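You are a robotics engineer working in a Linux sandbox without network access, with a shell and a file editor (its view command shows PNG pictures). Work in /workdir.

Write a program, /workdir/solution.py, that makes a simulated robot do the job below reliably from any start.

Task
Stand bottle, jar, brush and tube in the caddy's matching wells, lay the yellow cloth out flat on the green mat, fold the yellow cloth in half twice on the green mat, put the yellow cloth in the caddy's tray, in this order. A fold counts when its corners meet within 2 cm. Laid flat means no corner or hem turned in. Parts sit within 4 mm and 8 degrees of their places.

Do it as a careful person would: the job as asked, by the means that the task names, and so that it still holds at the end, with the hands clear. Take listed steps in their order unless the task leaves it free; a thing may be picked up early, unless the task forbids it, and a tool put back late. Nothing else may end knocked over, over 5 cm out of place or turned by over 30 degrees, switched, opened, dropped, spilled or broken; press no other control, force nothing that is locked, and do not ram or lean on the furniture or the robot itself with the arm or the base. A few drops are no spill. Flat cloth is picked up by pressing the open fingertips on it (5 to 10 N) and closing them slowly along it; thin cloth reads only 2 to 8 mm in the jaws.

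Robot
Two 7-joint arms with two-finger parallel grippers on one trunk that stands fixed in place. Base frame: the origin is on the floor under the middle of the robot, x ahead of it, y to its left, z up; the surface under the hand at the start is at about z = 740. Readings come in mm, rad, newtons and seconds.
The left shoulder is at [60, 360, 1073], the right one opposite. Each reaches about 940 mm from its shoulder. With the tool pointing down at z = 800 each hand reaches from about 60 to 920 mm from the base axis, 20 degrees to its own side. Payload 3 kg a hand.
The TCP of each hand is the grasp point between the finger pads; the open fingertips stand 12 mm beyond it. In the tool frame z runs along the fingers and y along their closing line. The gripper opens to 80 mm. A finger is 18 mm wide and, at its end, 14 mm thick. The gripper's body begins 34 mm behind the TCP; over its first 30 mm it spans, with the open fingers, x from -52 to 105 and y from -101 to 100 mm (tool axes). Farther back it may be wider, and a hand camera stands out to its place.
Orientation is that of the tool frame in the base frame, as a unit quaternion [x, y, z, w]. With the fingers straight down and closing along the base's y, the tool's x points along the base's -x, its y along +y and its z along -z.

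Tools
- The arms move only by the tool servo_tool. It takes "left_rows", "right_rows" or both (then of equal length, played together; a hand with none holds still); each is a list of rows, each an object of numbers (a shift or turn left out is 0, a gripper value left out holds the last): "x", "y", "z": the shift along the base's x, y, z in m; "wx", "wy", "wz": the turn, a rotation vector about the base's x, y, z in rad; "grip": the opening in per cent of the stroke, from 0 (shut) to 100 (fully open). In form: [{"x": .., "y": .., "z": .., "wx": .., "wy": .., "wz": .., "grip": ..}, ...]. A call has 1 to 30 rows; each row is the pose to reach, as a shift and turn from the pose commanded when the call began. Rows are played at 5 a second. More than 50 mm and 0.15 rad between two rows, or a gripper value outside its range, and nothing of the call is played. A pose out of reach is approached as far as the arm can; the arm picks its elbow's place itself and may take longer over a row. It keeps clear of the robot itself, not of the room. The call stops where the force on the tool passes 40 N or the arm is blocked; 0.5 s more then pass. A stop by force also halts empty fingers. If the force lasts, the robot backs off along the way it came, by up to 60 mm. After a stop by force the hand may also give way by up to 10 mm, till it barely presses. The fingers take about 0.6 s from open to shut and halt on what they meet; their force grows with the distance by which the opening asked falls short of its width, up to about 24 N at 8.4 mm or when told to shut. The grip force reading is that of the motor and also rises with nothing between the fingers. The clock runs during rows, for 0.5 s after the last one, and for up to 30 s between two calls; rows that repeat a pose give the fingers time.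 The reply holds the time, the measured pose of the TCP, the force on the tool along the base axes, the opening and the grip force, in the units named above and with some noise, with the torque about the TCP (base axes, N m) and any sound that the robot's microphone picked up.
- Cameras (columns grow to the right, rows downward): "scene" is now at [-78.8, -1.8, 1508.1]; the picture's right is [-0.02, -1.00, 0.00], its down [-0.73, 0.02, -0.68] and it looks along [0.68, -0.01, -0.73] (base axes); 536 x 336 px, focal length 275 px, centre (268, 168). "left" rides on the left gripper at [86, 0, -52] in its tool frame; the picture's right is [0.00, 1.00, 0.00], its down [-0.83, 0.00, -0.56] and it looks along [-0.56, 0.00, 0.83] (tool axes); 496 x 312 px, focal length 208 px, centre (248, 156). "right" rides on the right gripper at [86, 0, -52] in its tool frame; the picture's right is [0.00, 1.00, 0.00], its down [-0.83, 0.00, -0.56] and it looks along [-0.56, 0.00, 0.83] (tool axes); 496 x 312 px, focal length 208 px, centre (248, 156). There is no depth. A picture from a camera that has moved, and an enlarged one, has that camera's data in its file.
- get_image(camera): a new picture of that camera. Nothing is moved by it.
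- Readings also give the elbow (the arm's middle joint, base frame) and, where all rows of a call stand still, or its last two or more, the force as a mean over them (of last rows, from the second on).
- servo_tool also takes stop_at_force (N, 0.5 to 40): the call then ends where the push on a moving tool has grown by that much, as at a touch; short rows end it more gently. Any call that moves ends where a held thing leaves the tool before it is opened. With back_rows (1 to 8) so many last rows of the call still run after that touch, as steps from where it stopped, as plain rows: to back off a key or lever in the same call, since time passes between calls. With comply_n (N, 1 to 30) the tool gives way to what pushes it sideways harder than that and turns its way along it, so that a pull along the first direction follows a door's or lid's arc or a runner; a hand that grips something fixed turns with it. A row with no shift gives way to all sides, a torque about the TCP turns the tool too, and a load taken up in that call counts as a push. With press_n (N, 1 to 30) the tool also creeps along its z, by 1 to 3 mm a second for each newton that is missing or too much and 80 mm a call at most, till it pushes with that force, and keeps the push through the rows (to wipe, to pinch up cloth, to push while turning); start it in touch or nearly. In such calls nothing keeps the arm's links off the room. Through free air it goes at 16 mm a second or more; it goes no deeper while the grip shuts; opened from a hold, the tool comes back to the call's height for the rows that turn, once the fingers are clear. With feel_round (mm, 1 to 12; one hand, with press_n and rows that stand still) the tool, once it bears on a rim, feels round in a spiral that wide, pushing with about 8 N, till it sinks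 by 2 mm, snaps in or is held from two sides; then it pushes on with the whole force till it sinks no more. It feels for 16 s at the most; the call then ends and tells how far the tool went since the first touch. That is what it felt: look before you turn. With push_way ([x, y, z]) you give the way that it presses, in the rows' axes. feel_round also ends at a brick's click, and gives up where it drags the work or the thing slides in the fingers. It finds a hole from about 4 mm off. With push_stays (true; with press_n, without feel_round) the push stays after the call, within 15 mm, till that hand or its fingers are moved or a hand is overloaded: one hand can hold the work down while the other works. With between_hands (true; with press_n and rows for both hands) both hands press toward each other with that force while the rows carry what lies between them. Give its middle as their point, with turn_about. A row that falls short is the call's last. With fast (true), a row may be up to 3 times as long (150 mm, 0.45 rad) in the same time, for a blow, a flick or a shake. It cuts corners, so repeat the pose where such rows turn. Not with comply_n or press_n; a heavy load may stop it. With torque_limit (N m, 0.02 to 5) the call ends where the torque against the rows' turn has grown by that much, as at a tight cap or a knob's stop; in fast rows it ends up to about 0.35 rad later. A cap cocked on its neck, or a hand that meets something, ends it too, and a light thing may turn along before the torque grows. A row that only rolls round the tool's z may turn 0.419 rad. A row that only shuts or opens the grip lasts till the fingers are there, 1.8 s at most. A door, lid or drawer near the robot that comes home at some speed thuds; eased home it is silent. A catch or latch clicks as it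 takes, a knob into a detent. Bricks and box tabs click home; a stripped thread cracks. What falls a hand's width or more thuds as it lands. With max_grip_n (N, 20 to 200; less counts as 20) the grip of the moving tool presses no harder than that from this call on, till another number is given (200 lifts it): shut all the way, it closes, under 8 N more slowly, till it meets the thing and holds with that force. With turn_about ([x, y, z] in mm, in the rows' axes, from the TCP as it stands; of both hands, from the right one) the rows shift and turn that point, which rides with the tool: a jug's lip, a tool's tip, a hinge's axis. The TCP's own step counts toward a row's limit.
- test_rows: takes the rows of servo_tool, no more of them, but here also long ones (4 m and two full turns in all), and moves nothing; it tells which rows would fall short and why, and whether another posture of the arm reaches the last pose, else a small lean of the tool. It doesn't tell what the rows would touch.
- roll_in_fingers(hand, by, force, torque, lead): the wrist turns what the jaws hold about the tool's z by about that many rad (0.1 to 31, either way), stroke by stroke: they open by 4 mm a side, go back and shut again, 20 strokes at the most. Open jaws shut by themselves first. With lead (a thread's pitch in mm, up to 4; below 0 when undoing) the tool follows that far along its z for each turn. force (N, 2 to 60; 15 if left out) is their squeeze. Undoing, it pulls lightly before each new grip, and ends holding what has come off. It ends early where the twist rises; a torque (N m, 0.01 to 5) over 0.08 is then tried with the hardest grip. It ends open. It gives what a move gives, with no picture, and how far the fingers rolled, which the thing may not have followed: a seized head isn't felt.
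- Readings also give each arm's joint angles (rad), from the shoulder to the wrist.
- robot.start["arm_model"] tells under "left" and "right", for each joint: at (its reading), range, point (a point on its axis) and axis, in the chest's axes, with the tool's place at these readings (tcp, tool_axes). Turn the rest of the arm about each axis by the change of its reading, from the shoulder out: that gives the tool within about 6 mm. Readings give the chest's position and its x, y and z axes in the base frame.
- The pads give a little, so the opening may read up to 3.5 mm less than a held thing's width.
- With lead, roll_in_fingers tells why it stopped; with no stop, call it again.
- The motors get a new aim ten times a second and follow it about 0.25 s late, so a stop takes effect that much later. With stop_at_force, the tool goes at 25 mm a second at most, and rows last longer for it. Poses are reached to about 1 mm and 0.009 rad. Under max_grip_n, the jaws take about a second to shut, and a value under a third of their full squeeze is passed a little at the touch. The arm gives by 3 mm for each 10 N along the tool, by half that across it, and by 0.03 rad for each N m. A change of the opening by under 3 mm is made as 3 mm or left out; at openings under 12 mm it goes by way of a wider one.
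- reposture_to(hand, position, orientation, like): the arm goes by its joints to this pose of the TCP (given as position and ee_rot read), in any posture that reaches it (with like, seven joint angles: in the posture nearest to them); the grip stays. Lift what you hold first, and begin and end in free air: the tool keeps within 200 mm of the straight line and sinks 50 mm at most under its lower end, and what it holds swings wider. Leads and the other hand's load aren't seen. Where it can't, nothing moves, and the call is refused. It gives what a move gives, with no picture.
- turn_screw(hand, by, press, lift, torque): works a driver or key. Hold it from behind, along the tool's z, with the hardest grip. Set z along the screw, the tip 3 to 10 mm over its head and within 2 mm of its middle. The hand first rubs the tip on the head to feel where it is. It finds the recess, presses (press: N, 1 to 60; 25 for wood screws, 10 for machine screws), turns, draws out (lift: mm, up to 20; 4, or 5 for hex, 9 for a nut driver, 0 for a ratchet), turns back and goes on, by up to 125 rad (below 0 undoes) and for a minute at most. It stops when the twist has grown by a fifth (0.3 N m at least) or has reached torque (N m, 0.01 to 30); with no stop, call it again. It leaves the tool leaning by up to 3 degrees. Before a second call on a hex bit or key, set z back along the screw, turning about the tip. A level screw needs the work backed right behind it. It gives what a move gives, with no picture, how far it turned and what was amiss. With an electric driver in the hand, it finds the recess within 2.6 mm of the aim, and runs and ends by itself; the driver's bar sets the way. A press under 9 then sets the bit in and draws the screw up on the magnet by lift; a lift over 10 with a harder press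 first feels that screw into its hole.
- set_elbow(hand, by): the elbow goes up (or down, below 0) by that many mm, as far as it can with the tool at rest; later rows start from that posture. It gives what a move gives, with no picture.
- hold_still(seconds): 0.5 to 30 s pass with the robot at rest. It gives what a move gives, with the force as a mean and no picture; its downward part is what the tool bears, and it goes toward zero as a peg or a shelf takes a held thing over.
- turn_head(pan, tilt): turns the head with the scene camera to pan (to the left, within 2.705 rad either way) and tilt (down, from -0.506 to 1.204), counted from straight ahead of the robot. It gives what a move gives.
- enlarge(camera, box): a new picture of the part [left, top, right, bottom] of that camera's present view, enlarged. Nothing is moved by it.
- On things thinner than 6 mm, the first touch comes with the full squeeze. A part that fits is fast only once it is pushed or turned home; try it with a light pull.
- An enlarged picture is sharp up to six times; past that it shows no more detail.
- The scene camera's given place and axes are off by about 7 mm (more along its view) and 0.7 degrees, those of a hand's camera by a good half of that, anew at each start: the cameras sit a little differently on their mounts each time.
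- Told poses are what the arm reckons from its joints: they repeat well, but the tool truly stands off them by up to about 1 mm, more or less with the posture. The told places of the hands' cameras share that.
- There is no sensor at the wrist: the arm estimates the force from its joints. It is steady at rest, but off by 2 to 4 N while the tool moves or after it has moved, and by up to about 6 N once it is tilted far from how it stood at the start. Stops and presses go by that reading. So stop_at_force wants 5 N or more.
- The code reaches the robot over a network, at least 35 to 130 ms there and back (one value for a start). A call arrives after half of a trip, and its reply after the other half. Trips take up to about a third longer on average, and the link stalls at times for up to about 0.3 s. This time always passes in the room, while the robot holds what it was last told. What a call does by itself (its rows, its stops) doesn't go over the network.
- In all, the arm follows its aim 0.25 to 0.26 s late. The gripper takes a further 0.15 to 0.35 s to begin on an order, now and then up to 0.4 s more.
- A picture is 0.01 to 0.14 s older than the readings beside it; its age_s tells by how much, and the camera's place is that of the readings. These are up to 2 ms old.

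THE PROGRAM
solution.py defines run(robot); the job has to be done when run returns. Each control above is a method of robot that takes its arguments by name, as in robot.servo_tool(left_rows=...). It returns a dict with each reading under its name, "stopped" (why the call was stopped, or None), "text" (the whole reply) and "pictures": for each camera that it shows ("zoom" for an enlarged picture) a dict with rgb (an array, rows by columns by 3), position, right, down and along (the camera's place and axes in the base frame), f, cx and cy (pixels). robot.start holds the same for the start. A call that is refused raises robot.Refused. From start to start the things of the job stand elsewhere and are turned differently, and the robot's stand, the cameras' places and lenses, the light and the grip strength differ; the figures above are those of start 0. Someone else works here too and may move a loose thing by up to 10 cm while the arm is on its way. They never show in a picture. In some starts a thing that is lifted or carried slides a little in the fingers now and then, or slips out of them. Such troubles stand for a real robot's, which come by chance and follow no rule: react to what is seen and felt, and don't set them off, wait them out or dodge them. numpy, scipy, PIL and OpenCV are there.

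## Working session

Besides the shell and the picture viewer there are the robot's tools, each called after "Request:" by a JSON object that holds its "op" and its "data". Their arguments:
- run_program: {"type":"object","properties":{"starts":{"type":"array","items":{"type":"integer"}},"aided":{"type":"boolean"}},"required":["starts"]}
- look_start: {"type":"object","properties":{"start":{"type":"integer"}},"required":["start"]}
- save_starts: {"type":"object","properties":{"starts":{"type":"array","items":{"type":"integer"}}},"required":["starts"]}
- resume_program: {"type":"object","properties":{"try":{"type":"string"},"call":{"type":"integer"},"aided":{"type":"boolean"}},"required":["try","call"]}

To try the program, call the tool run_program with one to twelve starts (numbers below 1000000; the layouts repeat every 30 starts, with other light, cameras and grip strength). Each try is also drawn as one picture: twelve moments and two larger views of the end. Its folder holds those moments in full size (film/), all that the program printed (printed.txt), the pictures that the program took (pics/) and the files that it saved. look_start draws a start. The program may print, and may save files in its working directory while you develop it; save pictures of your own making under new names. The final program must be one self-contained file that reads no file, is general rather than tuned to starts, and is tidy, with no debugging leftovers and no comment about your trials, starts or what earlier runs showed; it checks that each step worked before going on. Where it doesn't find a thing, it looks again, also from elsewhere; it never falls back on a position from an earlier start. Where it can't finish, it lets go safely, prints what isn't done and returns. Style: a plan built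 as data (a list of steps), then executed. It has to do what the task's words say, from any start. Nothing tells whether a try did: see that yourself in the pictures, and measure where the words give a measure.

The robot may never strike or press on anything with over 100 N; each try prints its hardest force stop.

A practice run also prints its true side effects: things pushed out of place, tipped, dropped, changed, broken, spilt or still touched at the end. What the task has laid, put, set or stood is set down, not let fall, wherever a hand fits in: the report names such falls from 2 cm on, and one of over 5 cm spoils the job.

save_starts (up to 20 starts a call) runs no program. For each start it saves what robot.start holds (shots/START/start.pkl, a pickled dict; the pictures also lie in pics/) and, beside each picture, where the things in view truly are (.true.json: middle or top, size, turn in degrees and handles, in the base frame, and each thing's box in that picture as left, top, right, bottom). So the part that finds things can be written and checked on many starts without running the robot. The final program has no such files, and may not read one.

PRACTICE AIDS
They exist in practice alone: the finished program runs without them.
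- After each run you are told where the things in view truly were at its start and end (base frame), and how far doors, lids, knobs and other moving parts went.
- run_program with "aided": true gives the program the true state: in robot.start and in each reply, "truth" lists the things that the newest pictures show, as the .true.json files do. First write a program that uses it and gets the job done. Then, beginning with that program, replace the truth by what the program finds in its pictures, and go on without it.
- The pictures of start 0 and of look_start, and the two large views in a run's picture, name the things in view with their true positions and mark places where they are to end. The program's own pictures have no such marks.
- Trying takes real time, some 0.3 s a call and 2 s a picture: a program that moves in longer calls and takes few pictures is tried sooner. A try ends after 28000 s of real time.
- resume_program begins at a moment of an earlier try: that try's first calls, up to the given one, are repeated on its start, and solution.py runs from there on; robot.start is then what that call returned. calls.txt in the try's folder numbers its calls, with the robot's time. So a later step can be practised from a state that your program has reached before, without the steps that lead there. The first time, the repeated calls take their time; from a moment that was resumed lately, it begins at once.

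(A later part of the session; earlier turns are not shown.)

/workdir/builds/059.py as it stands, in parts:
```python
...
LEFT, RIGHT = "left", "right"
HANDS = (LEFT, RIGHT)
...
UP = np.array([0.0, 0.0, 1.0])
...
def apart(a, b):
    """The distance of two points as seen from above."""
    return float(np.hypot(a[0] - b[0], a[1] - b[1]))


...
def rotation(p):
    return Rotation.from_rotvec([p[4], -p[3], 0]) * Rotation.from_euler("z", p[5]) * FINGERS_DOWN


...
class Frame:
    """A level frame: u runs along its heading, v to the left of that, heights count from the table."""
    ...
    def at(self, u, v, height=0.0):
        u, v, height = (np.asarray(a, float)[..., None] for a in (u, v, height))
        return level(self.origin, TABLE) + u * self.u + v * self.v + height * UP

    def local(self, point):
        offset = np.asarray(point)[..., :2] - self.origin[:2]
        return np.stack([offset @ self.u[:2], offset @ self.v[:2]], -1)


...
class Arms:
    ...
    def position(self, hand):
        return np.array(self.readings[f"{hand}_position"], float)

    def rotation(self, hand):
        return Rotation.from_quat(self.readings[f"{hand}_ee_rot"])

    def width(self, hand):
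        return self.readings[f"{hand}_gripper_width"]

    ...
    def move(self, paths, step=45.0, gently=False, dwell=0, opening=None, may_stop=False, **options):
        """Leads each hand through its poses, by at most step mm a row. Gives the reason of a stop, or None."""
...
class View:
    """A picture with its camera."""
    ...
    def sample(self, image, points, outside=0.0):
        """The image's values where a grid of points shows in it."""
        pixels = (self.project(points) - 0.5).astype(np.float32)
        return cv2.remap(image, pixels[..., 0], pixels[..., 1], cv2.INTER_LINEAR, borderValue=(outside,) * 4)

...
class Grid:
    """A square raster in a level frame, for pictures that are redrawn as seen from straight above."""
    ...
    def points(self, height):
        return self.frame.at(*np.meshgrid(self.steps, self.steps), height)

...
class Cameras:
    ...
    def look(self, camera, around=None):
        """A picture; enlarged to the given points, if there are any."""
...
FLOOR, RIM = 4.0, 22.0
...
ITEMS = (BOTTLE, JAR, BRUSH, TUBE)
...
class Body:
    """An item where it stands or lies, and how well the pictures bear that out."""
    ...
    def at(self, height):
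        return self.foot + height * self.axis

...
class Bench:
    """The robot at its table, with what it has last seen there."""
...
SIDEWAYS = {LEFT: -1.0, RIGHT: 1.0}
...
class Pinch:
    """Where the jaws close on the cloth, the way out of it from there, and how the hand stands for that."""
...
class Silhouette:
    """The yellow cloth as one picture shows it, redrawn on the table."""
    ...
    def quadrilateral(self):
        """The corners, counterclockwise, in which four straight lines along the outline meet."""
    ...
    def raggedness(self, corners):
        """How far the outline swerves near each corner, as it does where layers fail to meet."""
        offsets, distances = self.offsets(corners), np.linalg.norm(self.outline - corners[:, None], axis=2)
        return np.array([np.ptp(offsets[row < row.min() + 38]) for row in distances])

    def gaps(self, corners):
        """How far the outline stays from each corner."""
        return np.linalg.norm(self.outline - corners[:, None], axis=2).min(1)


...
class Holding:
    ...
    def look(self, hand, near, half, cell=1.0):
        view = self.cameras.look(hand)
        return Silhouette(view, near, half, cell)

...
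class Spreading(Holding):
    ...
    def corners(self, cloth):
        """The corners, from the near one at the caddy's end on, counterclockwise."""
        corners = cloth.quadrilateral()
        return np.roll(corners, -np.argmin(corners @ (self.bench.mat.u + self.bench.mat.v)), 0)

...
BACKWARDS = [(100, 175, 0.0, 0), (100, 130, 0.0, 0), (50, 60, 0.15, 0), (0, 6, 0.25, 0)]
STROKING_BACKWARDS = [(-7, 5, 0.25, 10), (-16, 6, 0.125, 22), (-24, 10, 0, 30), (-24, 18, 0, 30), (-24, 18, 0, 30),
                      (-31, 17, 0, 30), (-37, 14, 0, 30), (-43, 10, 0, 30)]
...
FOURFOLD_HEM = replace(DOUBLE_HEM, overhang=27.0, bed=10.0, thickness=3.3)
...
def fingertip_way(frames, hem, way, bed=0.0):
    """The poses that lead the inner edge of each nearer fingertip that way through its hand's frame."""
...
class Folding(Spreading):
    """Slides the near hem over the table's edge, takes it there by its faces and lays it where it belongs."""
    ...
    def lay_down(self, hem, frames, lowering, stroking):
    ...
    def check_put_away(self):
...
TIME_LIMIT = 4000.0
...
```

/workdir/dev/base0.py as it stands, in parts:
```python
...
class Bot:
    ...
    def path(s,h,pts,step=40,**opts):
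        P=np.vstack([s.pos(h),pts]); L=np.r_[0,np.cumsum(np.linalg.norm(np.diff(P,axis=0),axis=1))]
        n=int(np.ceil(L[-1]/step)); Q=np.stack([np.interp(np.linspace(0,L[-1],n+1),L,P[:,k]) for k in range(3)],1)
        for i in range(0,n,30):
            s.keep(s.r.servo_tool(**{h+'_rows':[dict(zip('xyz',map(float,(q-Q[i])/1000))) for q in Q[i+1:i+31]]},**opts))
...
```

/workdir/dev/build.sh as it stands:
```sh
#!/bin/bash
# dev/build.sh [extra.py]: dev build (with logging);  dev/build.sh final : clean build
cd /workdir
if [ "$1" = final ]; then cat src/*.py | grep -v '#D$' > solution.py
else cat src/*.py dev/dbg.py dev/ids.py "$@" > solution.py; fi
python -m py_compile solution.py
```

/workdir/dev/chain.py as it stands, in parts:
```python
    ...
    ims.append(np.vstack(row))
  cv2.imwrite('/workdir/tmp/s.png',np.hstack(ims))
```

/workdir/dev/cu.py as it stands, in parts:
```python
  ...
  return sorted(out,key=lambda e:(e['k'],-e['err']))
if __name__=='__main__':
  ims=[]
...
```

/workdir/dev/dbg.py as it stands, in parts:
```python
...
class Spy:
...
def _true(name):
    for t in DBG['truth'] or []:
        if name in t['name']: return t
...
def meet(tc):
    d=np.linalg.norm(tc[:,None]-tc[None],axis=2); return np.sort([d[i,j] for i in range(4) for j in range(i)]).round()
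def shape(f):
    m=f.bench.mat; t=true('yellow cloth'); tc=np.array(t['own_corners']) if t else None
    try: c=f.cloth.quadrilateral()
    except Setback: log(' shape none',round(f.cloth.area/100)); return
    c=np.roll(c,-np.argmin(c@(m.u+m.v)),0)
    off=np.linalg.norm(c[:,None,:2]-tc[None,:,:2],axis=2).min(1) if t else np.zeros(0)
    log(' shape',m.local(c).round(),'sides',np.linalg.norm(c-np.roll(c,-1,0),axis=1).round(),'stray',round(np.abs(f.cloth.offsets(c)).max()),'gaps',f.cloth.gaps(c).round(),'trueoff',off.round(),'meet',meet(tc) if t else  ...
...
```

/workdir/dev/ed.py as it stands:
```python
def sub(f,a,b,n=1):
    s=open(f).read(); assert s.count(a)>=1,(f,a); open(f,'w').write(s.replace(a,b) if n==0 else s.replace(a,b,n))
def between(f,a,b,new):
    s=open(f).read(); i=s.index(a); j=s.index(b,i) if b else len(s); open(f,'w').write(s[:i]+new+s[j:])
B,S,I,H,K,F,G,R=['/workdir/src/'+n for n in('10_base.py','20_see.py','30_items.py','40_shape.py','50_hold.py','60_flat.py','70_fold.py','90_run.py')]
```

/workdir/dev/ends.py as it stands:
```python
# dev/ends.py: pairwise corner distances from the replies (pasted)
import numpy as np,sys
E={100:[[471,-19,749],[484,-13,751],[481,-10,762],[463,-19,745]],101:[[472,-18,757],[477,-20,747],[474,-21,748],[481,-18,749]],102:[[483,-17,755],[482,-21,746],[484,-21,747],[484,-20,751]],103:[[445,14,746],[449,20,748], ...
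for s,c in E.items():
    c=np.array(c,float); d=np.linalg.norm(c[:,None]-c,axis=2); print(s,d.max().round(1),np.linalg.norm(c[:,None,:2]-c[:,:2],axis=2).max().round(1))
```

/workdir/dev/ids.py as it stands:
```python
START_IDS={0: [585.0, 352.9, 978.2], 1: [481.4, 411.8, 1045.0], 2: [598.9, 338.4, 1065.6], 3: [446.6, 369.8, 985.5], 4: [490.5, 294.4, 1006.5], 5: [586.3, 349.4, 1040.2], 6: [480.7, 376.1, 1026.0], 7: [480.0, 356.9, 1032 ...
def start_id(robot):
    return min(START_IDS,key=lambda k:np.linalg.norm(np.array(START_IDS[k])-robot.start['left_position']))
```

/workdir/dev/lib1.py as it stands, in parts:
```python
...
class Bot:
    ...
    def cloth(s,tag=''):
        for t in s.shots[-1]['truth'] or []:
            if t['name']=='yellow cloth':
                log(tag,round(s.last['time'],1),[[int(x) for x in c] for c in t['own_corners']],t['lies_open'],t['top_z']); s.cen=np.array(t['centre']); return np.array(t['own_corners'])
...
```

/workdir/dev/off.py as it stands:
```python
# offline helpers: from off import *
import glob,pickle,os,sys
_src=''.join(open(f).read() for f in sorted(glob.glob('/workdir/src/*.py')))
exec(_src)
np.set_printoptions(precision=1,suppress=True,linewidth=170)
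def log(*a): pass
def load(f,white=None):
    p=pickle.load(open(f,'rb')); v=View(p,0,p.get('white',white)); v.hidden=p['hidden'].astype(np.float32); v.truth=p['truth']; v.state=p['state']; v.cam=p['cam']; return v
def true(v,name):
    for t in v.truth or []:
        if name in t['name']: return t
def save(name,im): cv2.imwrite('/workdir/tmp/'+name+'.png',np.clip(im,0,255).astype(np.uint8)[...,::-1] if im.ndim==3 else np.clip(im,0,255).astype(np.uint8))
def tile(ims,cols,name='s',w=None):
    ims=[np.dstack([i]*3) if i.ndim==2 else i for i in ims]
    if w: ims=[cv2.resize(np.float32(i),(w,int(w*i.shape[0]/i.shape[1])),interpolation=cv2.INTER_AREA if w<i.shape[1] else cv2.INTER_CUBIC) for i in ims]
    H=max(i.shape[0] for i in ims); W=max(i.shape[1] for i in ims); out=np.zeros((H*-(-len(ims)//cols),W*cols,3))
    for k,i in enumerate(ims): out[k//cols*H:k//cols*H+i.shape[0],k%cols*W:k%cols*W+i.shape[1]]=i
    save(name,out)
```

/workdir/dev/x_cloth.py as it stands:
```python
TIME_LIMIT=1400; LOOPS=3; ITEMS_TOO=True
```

View /workdir/runs/059_start100/film.png

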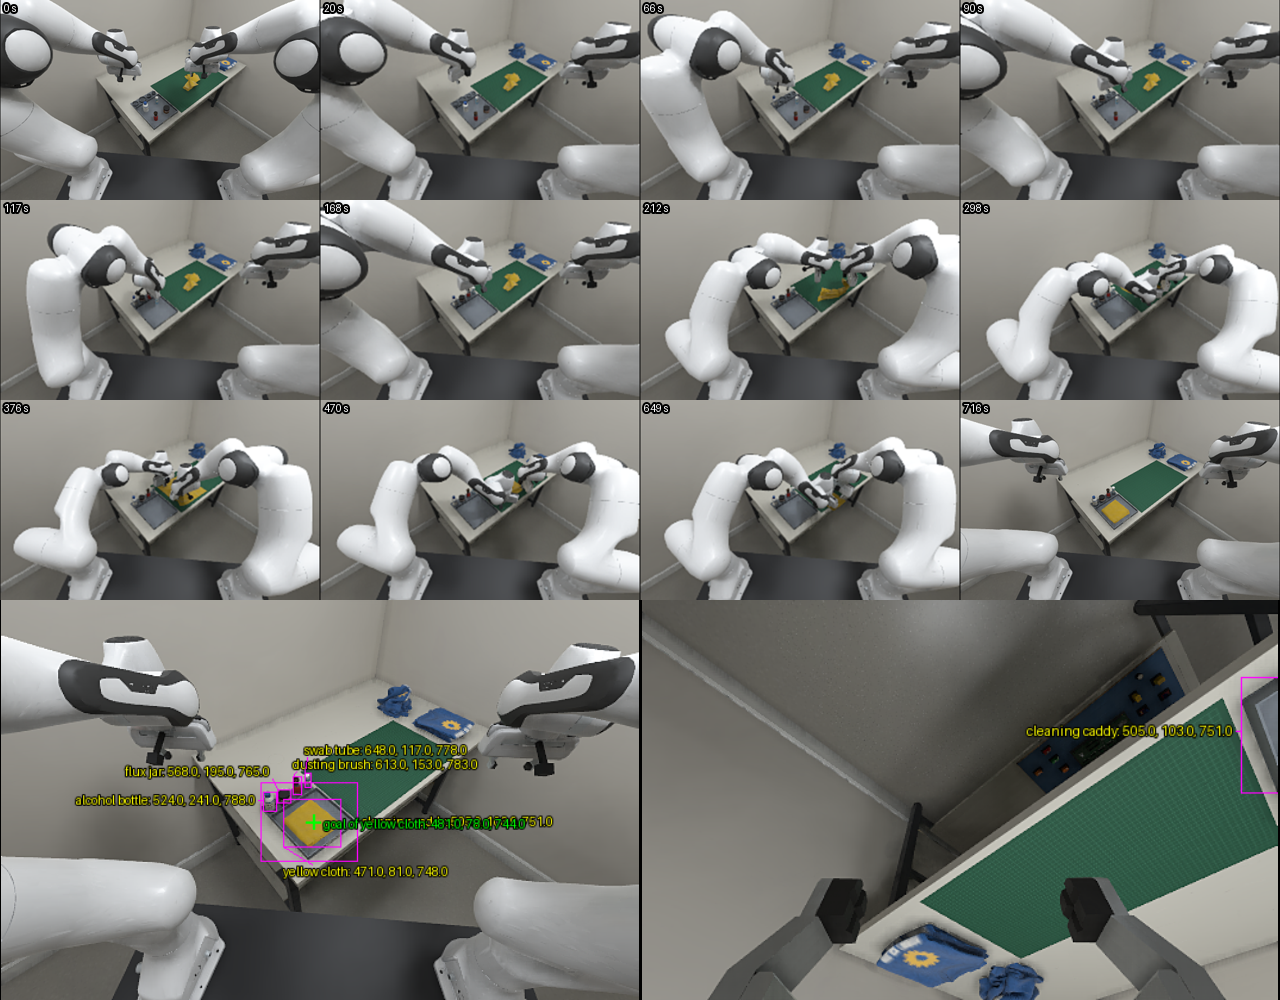

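```bash
cd /workdir
cat dev/tq.py; ls runs/059_start100/pics/*.png | tail -32; cat runs/059_start100/pics/$(ls runs/059_start100/pics | grep zoom | tail -2 | head -1); tail -70 runs/059_start100/calls.txt | cut -c1-150
```

```text
# dev/tq.py RUN..: outline figures in the tray against the true meets
import sys,re; sys.path.insert(0,'/workdir/dev')
from off import *
rows=[];ims=[]
for run in sys.argv[1:]:
  for d in sorted(glob.glob(f'/workdir/runs/{run}_*')):
    for l in open(d+'/log.txt'):
        w=l.split()
        if l.startswith('mat '): m=re.findall(r'-?[\d.]+',l); mat=Frame(np.array([float(m[0]),float(m[1]),740]),np.radians(float(m[3])))
        if 'TRUE intray' in l:
            n=int(w[2][1:]); v=load(d+'/views/%03d.pkl'%n); tc=np.array(true(v,'yellow cloth')['own_corners'])
            me=np.sort([np.linalg.norm(tc[i]-tc[j]) for i in range(4) for j in range(i)]); m2=max(apart(a,b) for a in tc for b in tc)
            try:
                s=Silhouette(v,mat.at(-435,-54),200,0.5,8); q=s.quadrilateral()
            except Setback: print(d,n,'none'); continue
            q=np.roll(q,-np.argmin(q@(mat.u+mat.v)),0); poly=q[:,:2].astype(np.float32)
            dist=np.array([cv2.pointPolygonTest(poly,(float(x),float(y)),True) for x,y,_ in s.outline])
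            near=[np.linalg.norm(s.outline-c,axis=1)<40 for c in q]
            rows.append((me[-1],f"{d.split('/')[-1]:12} #{n:<4} err {me[-1]:3.0f} {m2:3.0f} sides {np.linalg.norm(q-np.roll(q,-1,0),axis=1).round()} gaps {s.gaps(q).round(1)} rag {np.array([np.ptp(dist[k]) if k.any() else 99 for k in near]).round(1)} stray {np.abs(dist).max():.1f} area {s.area/100:.0f}"))
            g=Grid(Frame(q.mean(0),mat.angle),105,.8); im=np.ascontiguousarray(v.sample(v.rgb,g.points(8))[::-1])
            for t in tc: p=(g.frame.local(v.on_level(v.project(t),748))+105)/.8; cv2.circle(im,(int(p[0]),len(im)-int(p[1])),2,(255,0,0),-1)
            cv2.putText(im,f"{d[-2:]}:{n} e{me[-1]:.0f}",(2,14),0,.45,(255,0,255),1); ims.append((me[-1],im))
for r in sorted(rows): print(r[1])
tile([i for _,i in sorted(ims,key=lambda e:e[0])],5)
runs/059_start100/pics/311_left.png
runs/059_start100/pics/312_right.png
runs/059_start100/pics/320_right.png
runs/059_start100/pics/321_right.png
runs/059_start100/pics/322_zoom.png
runs/059_start100/pics/332_right.png
runs/059_start100/pics/333_right.png
runs/059_start100/pics/334_zoom.png
runs/059_start100/pics/336_left.png
runs/059_start100/pics/337_right.png
runs/059_start100/pics/351_left.png
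runs/059_start100/pics/352_right.png
runs/059_start100/pics/360_right.png
runs/059_start100/pics/361_right.png
runs/059_start100/pics/362_zoom.png
runs/059_start100/pics/370_right.png
runs/059_start100/pics/371_right.png
runs/059_start100/pics/372_zoom.png
runs/059_start100/pics/375_left.png
runs/059_start100/pics/378_left.png
runs/059_start100/pics/380_left.png
runs/059_start100/pics/383_left.png
runs/059_start100/pics/384_right.png
runs/059_start100/pics/407_left.png
runs/059_start100/pics/408_left.png
runs/059_start100/pics/409_zoom.png
runs/059_start100/pics/412_left.png
runs/059_start100/pics/415_left.png
runs/059_start100/pics/417_left.png
runs/059_start100/pics/419_left.png
runs/059_start100/pics/421_left.png
runs/059_start100/pics/423_left.png
{"position": [407.5, 2.4, 1032.1], "right": [-0.712, 0.7021, 0.0038], "down": [0.5826, 0.5877, 0.5614], "along": [0.392, 0.4019, -0.8276], "f": 430.3, "cx": 235.6, "cy": 287.2, "age_s": 0.08}307 583.4 s get_image
308 588.0 s servo_tool
309 590.4 s servo_tool
310 592.2 s servo_tool
311 593.5 s servo_tool
312 598.3 s servo_tool
313 601.3 s servo_tool
314 602.9 s reposture_to
315 603.0 s get_image
316 603.5 s get_image
317 603.6 s enlarge
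318 607.1 s servo_tool
319 609.5 s servo_tool
320 611.2 s servo_tool
321 614.8 s servo_tool
322 616.0 s servo_tool
323 618.2 s servo_tool
324 618.3 s get_image
325 618.8 s get_image
326 618.9 s enlarge
327 621.3 s servo_tool
328 623.6 s reposture_to
329 623.7 s get_image
330 626.7 s servo_tool
331 629.2 s reposture_to
332 629.3 s get_image
333 632.1 s servo_tool
334 632.2 s get_image
335 637.2 s servo_tool
336 641.0 s servo_tool
337 641.1 s get_image
338 641.2 s get_image
339 643.2 s servo_tool
340 644.9 s servo_tool
341 646.6 s servo_tool
342 649.0 s servo_tool
343 650.4 s servo_tool
344 653.5 s servo_tool
345 655.7 s servo_tool
346 657.3 s servo_tool
347 659.7 s servo_tool
348 660.5 s servo_tool
349 661.2 s servo_tool
350 665.2 s servo_tool
351 671.8 s servo_tool
352 675.8 s servo_tool
353 678.1 s servo_tool
354 679.9 s servo_tool
355 681.2 s servo_tool
356 687.3 s servo_tool
357 688.8 s reposture_to
358 691.4 s servo_tool
359 691.5 s get_image
360 691.6 s get_image
361 691.7 s enlarge
362 692.9 s servo_tool
363 695.0 s reposture_to
364 695.1 s get_image
365 698.1 s servo_tool
366 700.6 s reposture_to
367 700.7 s get_image
368 703.5 s servo_tool
369 703.6 s get_image
370 705.7 s servo_tool
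371 705.8 s get_image
372 708.8 s servo_tool
373 708.9 s get_image
374 711.9 s servo_tool
375 711.9 s get_image
376 715.5 s servo_tool
```

```bash
cd /workdir; cat > dev/zz.py <<'EOF'
# dev/zz.py RUNDIR n.. : tiles the program's own pictures (or the last K zooms with -K)
import sys,glob,cv2,numpy as np
d=sys.argv[1]; a=sys.argv[2:]
F=sorted(glob.glob(f'/workdir/runs/{d}/pics/*_zoom.png'),key=lambda p:int(p.split('/')[-1].split('_')[0]))[int(a[0]):] if a[0][0]=='-' else [glob.glob(f'/workdir/runs/{d}/pics/{int(n):03d}_*.png')[0] for n in a]
ims=[]
for p in F:
    im=cv2.imread(p); k=min(520/im.shape[1],400/im.shape[0]); im=cv2.resize(im,None,fx=k,fy=k,interpolation=cv2.INTER_CUBIC); c=np.zeros((400,520,3),np.uint8); c[:im.shape[0],:im.shape[1]]=im
    cv2.putText(c,p.split('/')[-1][:-4],(2,16),0,.55,(255,0,255),2); ims.append(c)
while len(ims)%3: ims.append(ims[0]*0)
cv2.imwrite('/workdir/tmp/s.png',np.vstack([np.hstack(ims[i:i+3]) for i in range(0,len(ims),3)]))
EOF
python dev/zz.py 059_start100 -6
```

```text
(no output)
```

View /workdir/tmp/s.png

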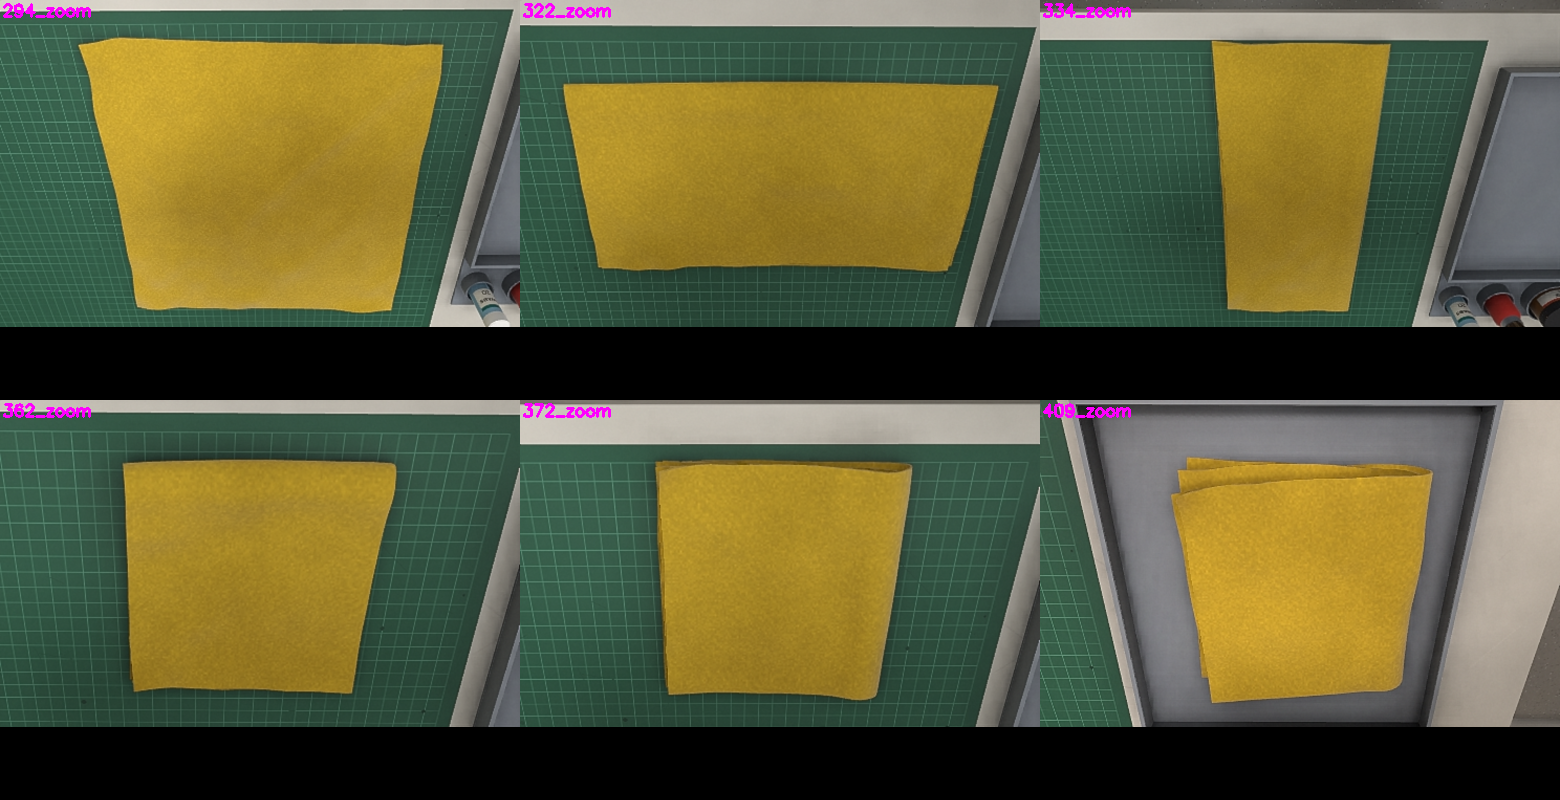

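```bash
cd /workdir; cat dev/off.py; cat > dev/tq2.py <<'EOF'
# outline figures in the tray, dev runs and unaided ones
import sys,re,json; sys.path.insert(0,'/workdir/dev')
from off import *
from PIL import Image
exec(open('/workdir/dev/ends.py').read().split('for s,c')[0])
def pic(p):
    d=json.load(open(p[:-4]+'.json')); d['rgb']=np.array(Image.open(p).convert('RGB')); return d
def samples():
  for run in ('056','057','058'):
    for d in sorted(glob.glob(f'/workdir/runs/{run}_*')):
      for l in open(d+'/log.txt'):
        if l.startswith('mat '): m=re.findall(r'-?[\d.]+',l); mat=Frame(np.array([float(m[0]),float(m[1]),740]),np.radians(float(m[3])))
        if 'TRUE intray' in l:
            n=int(l.split()[2][1:]); v=load(d+'/views/%03d.pkl'%n); yield d.split('/')[-1][:3]+'_'+d.split('start')[-1]+':%d'%n,v,np.array(true(v,'yellow cloth')['own_corners']),mat.at(-435,-54)
  for s,c in E.items():
    Z=sorted(glob.glob(f'/workdir/runs/059_start{s}/pics/*_zoom.png'),key=lambda p:int(p.split('/')[-1].split('_')[0])); p=Z[-1]
    n=int(p.split('/')[-1].split('_')[0]); w=View(pic(p.replace('%03d_zoom'%n,'%03d_left'%(n-1)))).white
    c=np.array(c,float); yield f'059_{s}',View(pic(p),0,w),c,c.mean(0)+[0,95,0]
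if __name__=='__main__':
  rows=[];ims=[]; F=Frame(np.zeros(3),-np.pi/4)
  for name,v,tc,near in samples():
    me=max(np.linalg.norm(a-b) for a in tc for b in tc); m2=max(apart(a,b) for a in tc for b in tc)
    try: s=Silhouette(v,near,200,1.0,8); q=s.quadrilateral()
    except Setback: print(name,'none',me); continue
    q=np.roll(q,-np.argmin(q@(F.u+F.v)),0); sd=np.linalg.norm(q-np.roll(q,-1,0),axis=1)
    L=F.local(tc)
    rows.append((m2,f"{name:12} err {me:3.0f} {m2:3.0f} du {np.ptp(L[:,0]):3.0f} dv {np.ptp(L[:,1]):3.0f} sides {sd.round()} R-L {sd[1]-sd[3]:3.0f} gaps {s.gaps(q).round()} rag {s.raggedness(q).round(1)} area {s.area/100:.0f}"))
    g=Grid(Frame(q.mean(0),F.angle),100,.9); im=np.ascontiguousarray(v.sample(v.rgb,g.points(8))[::-1])
    cv2.putText(im,f"{name} e{m2:.0f}",(2,14),0,.45,(255,0,255),1); ims.append((m2,im))
  for r in sorted(rows): print(r[1])
  tile([i for _,i in sorted(ims,key=lambda e:e[0])],7)
EOF
dev/build.sh dev/x_cloth.py; python dev/tq2.py; dev/build.sh final
```

```text
# offline helpers: from off import *
import glob,pickle,os,sys
_src=''.join(open(f).read() for f in sorted(glob.glob('/workdir/src/*.py')))
exec(_src)
np.set_printoptions(precision=1,suppress=True,linewidth=170)
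def log(*a): pass
def load(f,white=None):
    p=pickle.load(open(f,'rb')); v=View(p,0,p.get('white',white)); v.hidden=p['hidden'].astype(np.float32); v.truth=p['truth']; v.state=p['state']; v.cam=p['cam']; return v
def true(v,name):
    for t in v.truth or []:
        if name in t['name']: return t
def save(name,im): cv2.imwrite('/workdir/tmp/'+name+'.png',np.clip(im,0,255).astype(np.uint8)[...,::-1] if im.ndim==3 else np.clip(im,0,255).astype(np.uint8))
def tile(ims,cols,name='s',w=None):
    ims=[np.dstack([i]*3) if i.ndim==2 else i for i in ims]
    if w: ims=[cv2.resize(np.float32(i),(w,int(w*i.shape[0]/i.shape[1])),interpolation=cv2.INTER_AREA if w<i.shape[1] else cv2.INTER_CUBIC) for i in ims]
    H=max(i.shape[0] for i in ims); W=max(i.shape[1] for i in ims); out=np.zeros((H*-(-len(ims)//cols),W*cols,3))
    for k,i in enumerate(ims): out[k//cols*H:k//cols*H+i.shape[0],k%cols*W:k%cols*W+i.shape[1]]=i
    save(name,out)
059_102      err  10   4 du   4 dv   4 sides [150. 154. 146. 156.] R-L  -2 gaps [6. 3. 1. 7.] rag [3.8 3.2 3.3 5.5] area 229
059_105      err   9   4 du   1 dv   4 sides [149. 156. 144. 162.] R-L  -6 gaps [9. 3. 3. 9.] rag [6.  3.5 4.2 6.8] area 231
057_34:187   err  11   5 du   5 dv   5 sides [150. 148. 142. 158.] R-L -10 gaps [7. 2. 3. 7.] rag [4.8 1.9 4.3 5.7] area 222
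058_80:144   err  11   6 du   6 dv   1 sides [151. 147. 144. 166.] R-L -19 gaps [7. 2. 2. 8.] rag [4.8 3.3 1.6 5. ] area 228
058_61:108   err  10   6 du   4 dv   6 sides [149. 159. 146. 161.] R-L  -2 gaps [9. 2. 4. 7.] rag [5.7 2.6 4.7 5.5] area 234
057_45:156   err   9   6 du   6 dv   2 sides [150. 157. 142. 158.] R-L  -0 gaps [ 6.  2.  4. 10.] rag [4.2 1.8 4.4 8.2] area 228
058_87:118   err   9   6 du   4 dv   6 sides [147. 149. 144. 161.] R-L -12 gaps [8. 2. 4. 8.] rag [6.  2.4 3.8 6.9] area 224
057_40:241   err   9   7 du   7 dv   3 sides [150. 155. 151. 158.] R-L  -3 gaps [7. 6. 2. 7.] rag [6.4 5.7 3.4 5.1] area 234
059_104      err   9   8 du   8 dv   1 sides [154. 147. 142. 158.] R-L -10 gaps [8. 3. 1. 9.] rag [6.  3.8 1.8 6.4] area 224
059_101      err  12   9 du   6 dv   7 sides [151. 157. 144. 155.] R-L   2 gaps [5. 4. 2. 9.] rag [3.9 5.4 3.  6.8] area 229
057_39:130   err  15   9 du   6 dv   7 sides [154. 160. 144. 148.] R-L  12 gaps [5. 4. 3. 2.] rag [4.8 4.9 3.9 2.8] area 229
058_66:206   err  17   9 du   9 dv   5 sides [147. 159. 143. 161.] R-L  -2 gaps [6. 3. 4. 6.] rag [4.6 2.8 4.7 4.5] area 230
057_35:188   err   9   9 du   6 dv   9 sides [148. 160. 148. 162.] R-L  -2 gaps [7. 4. 9. 6.] rag [4.7 4.  9.7 5.3] area 236
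057_39:249   err  13  10 du   6 dv   9 sides [151. 158. 144. 130.] R-L  28 gaps [4. 6. 3. 4.] rag [3.3 5.8 3.3 4.4] area 211
059_111      err  16  10 du   6 dv   8 sides [147. 141. 142. 153.] R-L -11 gaps [7. 1. 4. 2.] rag [5.1 4.  6.9 3.4] area 213
058_78:104   err  11  10 du   8 dv   6 sides [155. 157. 143. 145.] R-L  12 gaps [6. 5. 6. 5.] rag [4.1 6.3 4.7 3.4] area 224
059_107      err  13  11 du   6 dv  11 sides [148. 159. 143. 161.] R-L  -1 gaps [5. 2. 6. 9.] rag [3.3 2.9 6.5 6.9] area 231
057_42:148   err  17  11 du   3 dv  11 sides [146. 167. 151. 156.] R-L  11 gaps [ 6.  0. 12.  4.] rag [ 3.7  2.8 11.7  3.8] area 236
059_109      err  12  11 du  11 dv   6 sides [158. 147. 138. 152.] R-L  -5 gaps [7. 5. 3. 5.] rag [4.7 6.1 3.2 4.1] area 220
058_68:229   err  15  12 du  11 dv   4 sides [152. 142. 147. 163.] R-L -20 gaps [ 8.  0.  2. 11.] rag [6.8 2.5 2.4 8.1] area 227
058_66:103   err  17  12 du   8 dv  11 sides [147. 148. 146. 163.] R-L -16 gaps [8. 2. 9. 7.] rag [ 5.1  2.9 11.4  6.8] area 227
059_103      err  12  12 du   3 dv  12 sides [147. 161. 146. 162.] R-L  -2 gaps [10.  3.  7.  8.] rag [6.7 2.5 5.4 5.3] area 234
059_108      err  16  12 du   8 dv  10 sides [150. 157. 140. 156.] R-L   1 gaps [7. 5. 4. 5.] rag [5.  3.8 4.9 4.4] area 225
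057_54:138   err  15  12 du   3 dv  12 sides [149. 157. 145. 159.] R-L  -2 gaps [ 7.  2. 10.  7.] rag [ 5.8  2.9 11.3  5.3] area 229
059_110      err  13  13 du   5 dv  12 sides [142. 163. 150. 158.] R-L   5 gaps [ 6.  5. 12.  5.] rag [ 5.5  6.9 10.9  6.2] area 232
058_77:142   err  19  14 du   6 dv  14 sides [144. 170. 149. 154.] R-L  17 gaps [3. 1. 8. 3.] rag [3.  6.2 9.6 3.2] area 236
058_84:211   err  15  15 du   9 dv  12 sides [149. 158. 145. 152.] R-L   6 gaps [5. 5. 5. 5.] rag [ 5.4 11.3  5.2  4.2] area 228
058_84:100   err  20  20 du  11 dv  18 sides [153. 179. 148. 153.] R-L  26 gaps [ 5. 11.  5.  8.] rag [ 4.5 10.5  5.9  6.3] area 246
057_57:115   err  31  21 du  16 dv  14 sides [145. 163. 146. 152.] R-L  11 gaps [4. 5. 4. 7.] rag [3.6 3.7 2.8 4.8] area 228
059_100      err  26  22 du  11 dv  19 sides [149. 164. 142. 147.] R-L  17 gaps [3. 9. 3. 2.] rag [3.2 7.4 4.4 2.8] area 227
058_68:107   err  23  23 du  16 dv  16 sides [147. 155. 150. 156.] R-L  -1 gaps [7. 1. 6. 4.] rag [4.5 1.6 6.  3.5] area 229
057_48:120   err 108 105 du 105 dv  81 sides [156. 145. 159. 250.] R-L -105 gaps [13.  7.  8. 93.] rag [ 9.   9.5  9.1 51.3] area 228
058_64:124   err 157 157 du  96 dv 124 sides [144. 147. 146. 157.] R-L  -9 gaps [7. 0. 8. 3.] rag [4.9 5.  8.8 2.5] area 218
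057_48:239   err 161 161 du  90 dv 136 sides [148. 162. 137. 139.] R-L  23 gaps [3. 4. 4. 2.] rag [2.8 4.6 3.  2. ] area 214
```

View /workdir/tmp/s.png

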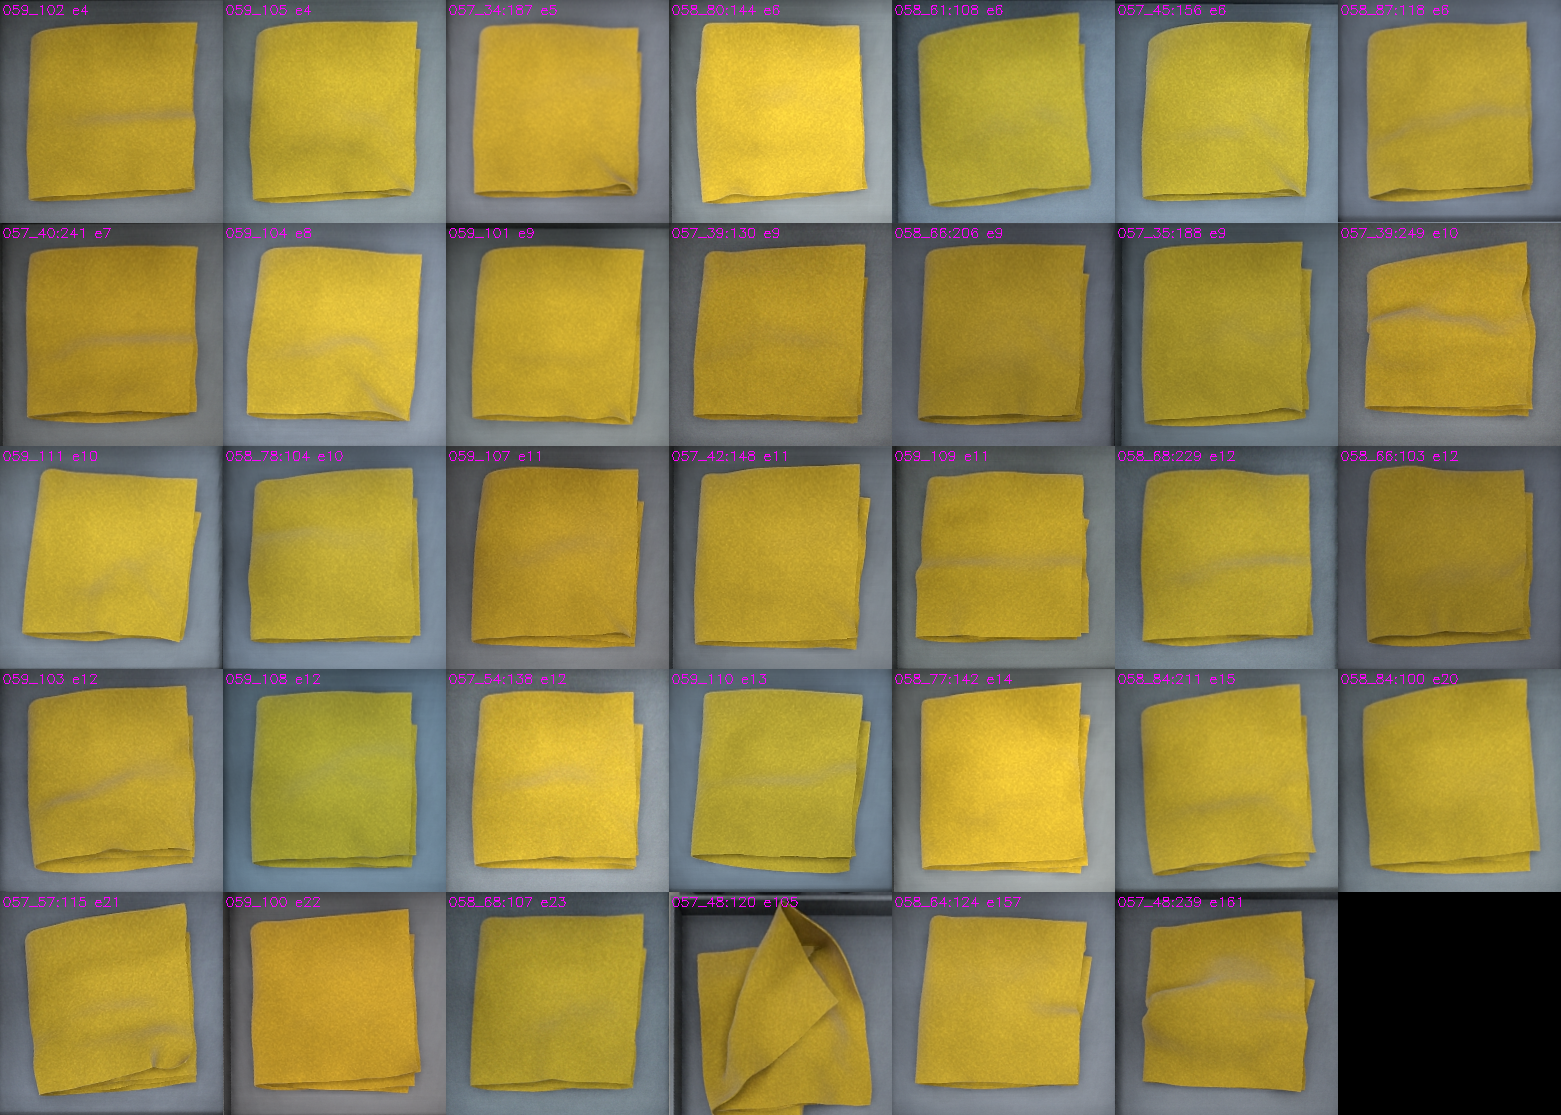

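```bash
cd /workdir; cat dev/x_tray.py | head -40; cat dev/ids.py; for s in 100 104 109 110; do grep -n "turn the packet: done" runs/059_start$s/printed.txt; grep enlarge runs/059_start$s/calls.txt | tail -2 | head -1; done
```

```text
FROM='put the cloth in the tray'
def start_id(robot): return 0
START_IDS={0: [585.0, 352.9, 978.2], 1: [481.4, 411.8, 1045.0], 2: [598.9, 338.4, 1065.6], 3: [446.6, 369.8, 985.5], 4: [490.5, 294.4, 1006.5], 5: [586.3, 349.4, 1040.2], 6: [480.7, 376.1, 1026.0], 7: [480.0, 356.9, 1032.9], 8: [535.5, 429.5, 1051.9], 9: [604.3, 323.3, 1044.1], 10: [500.8, 327.9, 984.5], 11: [557.1, 351.9, 982.6], 12: [441.1, 320.3, 1015.2], 13: [517.9, 369.7, 993.3], 14: [476.4, 287.7, 993.5], 15: [552.0, 344.5, 977.7], 16: [514.3, 330.8, 980.6], 17: [405.3, 385.8, 988.7], 18: [403.0, 373.0, 1002.2], 19: [424.9, 347.3, 1074.9], 20: [570.3, 311.1, 1069.3], 21: [526.7, 315.1, 982.2], 22: [454.4, 286.9, 1023.4], 23: [580.3, 281.9, 1049.3], 24: [464.9, 459.1, 1073.5], 25: [564.3, 280.7, 1031.9], 26: [560.1, 354.2, 1043.9], 27: [552.9, 361.3, 1013.4], 28: [482.7, 271.2, 976.4], 29: [552.5, 318.1, 1010.6]}
def start_id(robot):
    return min(START_IDS,key=lambda k:np.linalg.norm(np.array(START_IDS[k])-robot.start['left_position']))
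14:  618 s  turn the packet: done
326 618.9 s enlarge
14:  547 s  turn the packet: done
285 547.6 s enlarge
12:  476 s  turn the packet: done
263 476.3 s enlarge
16:  601 s  turn the packet: done
324 601.4 s enlarge
```

```bash
cd /workdir; tail -42 runs/059_start109/calls.txt | head -22 | tr '\n' ';'; cat > dev/x_down.py <<'EOF'
# resume with the packet hanging in both hands; only lays it down
SPLIT=True
def run(robot):
    sid=VARIANT_START=None
    robot=Spy(robot); bench=Bench(robot); DBG['bench']=bench; f=Folding(bench); arms=bench.arms
    bench.cameras.look('scene'); t=_true("tray"); o=np.array(t['top'],float)
    tray=bench.caddy=Frame(o,-np.pi/4); bench.mat=Frame(tray.at(435,54),tray.angle); bench.mat_half=np.array([310,185.])
    bench.bodies={i:Body(i,tray.at(*i.well,FLOOR),UP) for i in ITEMS}
    arms.yaw={LEFT:-np.pi/4,RIGHT:3*np.pi/4}
    f.held={h:Pinch(arms.position(h),-tray.v,0.,arms.yaw[h]) for h in HANDS}
    half=apart(*(arms.position(h)+12*arms.rotation(h).apply(UP) for h in HANDS))/2
    aims={h:Frame(tray.at(SIDEWAYS[h]*half,AIM_V),tray.angle) for h in HANDS}
    def show(tag):
        for h in HANDS: bench.cameras.look(h)
        c=np.array(true('yellow cloth')['own_corners']); print(tag,np.c_[tray.local(c),c[:,2]-740].round().astype(int).tolist(),[arms.width(h) for h in HANDS],'meet',meet(c)[-1])
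    show('apex')
    way=BACKWARDS
    if SPLIT:
        for k in range(len(way)-1):
            arms.move(fingertip_way(aims,FOURFOLD_HEM,way[k:k+1],bed=FOURFOLD_HEM.bed),step=12,gently=True); show('way%d'%k)
        way=way[-1:]
    f.lay_down(FOURFOLD_HEM,aims,way,STROKING_BACKWARDS)
    show('laid')
    try: f.check_put_away()
    except Setback as e: print(e)
    q=f.corners(f.cloth); print('q',tray.local(q).round().tolist(),'gaps',f.cloth.gaps(q).round(),'rag',f.cloth.raggedness(q).round(1))
AIM_V=-40
EOF
dev/build.sh dev/x_down.py; python - <<'EOF'
import pickle
d=pickle.load(open('/workdir/runs/058_start87/views/001.pkl','rb')); print([t for t in d['truth'] if 'tray' in t['name']])
EOF
```

```text
275 498.1 s get_image;276 500.1 s servo_tool;277 501.8 s servo_tool;278 503.5 s servo_tool;279 505.9 s servo_tool;280 507.1 s servo_tool;281 510.3 s servo_tool;282 512.6 s servo_tool;283 514.1 s servo_tool;284 516.5 s servo_tool;285 517.8 s servo_tool;286 519.0 s servo_tool;287 523.0 s servo_tool;288 529.6 s servo_tool;289 533.5 s servo_tool;290 535.7 s servo_tool;291 537.5 s servo_tool;292 538.8 s servo_tool;293 540.4 s servo_tool;294 545.0 s servo_tool;295 549.4 s servo_tool;296 550.9 s reposture_to;[{'name': "caddy's tray", 'top': [481.0, 148.0, 744.0], 'size': [210.0, 210.0], 'yaw': -45.0}]
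```

```bash
cd /workdir; python - <<'EOF'
import sys; sys.path.insert(0,'/workdir/dev')
from ed import *
sub('dev/x_down.py',"""bench.cameras.look('scene'); t=_true("tray"); o=np.array(t['top'],float)""","""mid=(arms.position(LEFT)+arms.position(RIGHT))/2; o=min((np.array(c,float) for c in((481,78,744),(445.3,113.3,744),(410,148.3,744))),key=lambda c:apart(Frame(c,-np.pi/4).at(275,-101),mid))""")
sub('dev/x_down.py',"""        c=np.array(true('yellow cloth')['own_corners']);""","""        c=np.array((true('yellow cloth') or {'own_corners':np.zeros((4,3))})['own_corners']);""")
EOF
dev/build.sh dev/x_down.py
```

```text
(no output)
```

Request:
{"op": "resume_program", "data": {"try": "059_start100", "call": 350, "aided": true}}

```text
start 100: the program ran to its end; ended at 697 s after 27 calls; force stops 0; side effects: none; picture: runs/060_start100/film.png
truly, at the start (base frame, mm): alcohol bottle middle [477.0, 152.0, 788.0], turned -45.0 degrees; flux jar middle [481.0, 7.0, 765.0], turned -45.0 degrees; dusting brush middle [407.0, 74.0, 783.0], turned -45.0 degrees; swab tube middle [548.0, 81.0, 778.0], turned -45.0 degrees; yellow cloth middle [819.0, -204.0, 758.0], its own corners [[892.0, -138.0, 741.0], [866.0, -225.0, 741.0], [788.0, -258.0, 744.0], [729.0, -131.0, 741.0]], 21% lying open; green mat top [827.0, -191.0, 740.0], turned -45.0 degrees; caddy's tray top [481.0, 78.0, 744.0], turned -45.0 degrees; cleaning caddy middle [506.0, 103.0, 751.0], turned -45.0 degrees
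truly, at the end (base frame, mm): alcohol bottle middle [524.0, 241.0, 788.0], turned -45.0 degrees; flux jar middle [568.0, 195.0, 765.0], turned -45.0 degrees; dusting brush middle [613.0, 153.0, 783.0], turned -45.0 degrees; swab tube middle [648.0, 117.0, 778.0], turned -45.0 degrees; yellow cloth middle [475.0, 73.0, 750.0], its own corners [[479.0, -20.0, 747.0], [482.0, -19.0, 750.0], [480.0, -17.0, 761.0], [480.0, -21.0, 745.0]], 27% lying open; green mat top [827.0, -191.0, 740.0], turned -45.0 degrees; caddy's tray top [481.0, 78.0, 744.0], turned -45.0 degrees; cleaning caddy middle [505.0, 103.0, 751.0], turned -45.0 degrees
apex [[336, -101, 208], [339, -100, 206], [335, -99, 211], [340, -101, 206]] [5.5, 4.2] meet 7.0
way0 [[60, 60, 211], [63, 60, 208], [60, 62, 214], [64, 59, 208]] [5.5, 4.2] meet 8.0
way1 [[61, 59, 166], [64, 61, 163], [60, 62, 169], [64, 59, 163]] [5.5, 4.2] meet 8.0
way2 [[60, 6, 95], [64, 7, 92], [60, 8, 98], [65, 6, 92]] [5.5, 4.2] meet 8.0
laid [[68, -71, 7], [69, -68, 10], [66, -68, 21], [69, -71, 5]] [30.0, 29.6] meet 16.0
q [[-77.0, -74.0], [69.0, -71.0], [72.0, 78.0], [-70.0, 78.0]] gaps [6. 5. 4. 2.] rag [4.  5.6 7.  3.6]
```

```bash
cd /workdir; ls runs/060_start100/pics | grep png | tr '\n' ' '; cat > dev/dn.py <<'EOF'
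import sys,glob,cv2,numpy as np
F=sorted(glob.glob(f'/workdir/runs/{sys.argv[1]}/pics/*.png'),key=lambda p:int(p.split('/')[-1].split('_')[0]))
F=[p for p in F if 'scene' not in p][int(sys.argv[2]) if len(sys.argv)>2 else 0:]
ims=[]
for p in F:
    im=cv2.imread(p); k=min(400/im.shape[1],252/im.shape[0]); im=cv2.resize(im,None,fx=k,fy=k,interpolation=cv2.INTER_AREA); c=np.zeros((252,400,3),np.uint8); c[:im.shape[0],:im.shape[1]]=im[:252,:400]
    cv2.putText(c,p.split('/')[-1][:-4],(2,16),0,.5,(255,0,255),1); ims.append(c)
while len(ims)%4: ims.append(ims[0]*0)
cv2.imwrite('/workdir/tmp/s.png',np.vstack([np.hstack(ims[i:i+4]) for i in range(0,len(ims),4)]))
EOF
python dev/dn.py 060_start100
```

```text
399_left.png 400_right.png 402_left.png 403_right.png 405_left.png 406_right.png 408_left.png 409_right.png 411_left.png 412_right.png 417_left.png 418_right.png 419_left.png 420_right.png 424_left.png 425_left.png 426_zoom.png 
```

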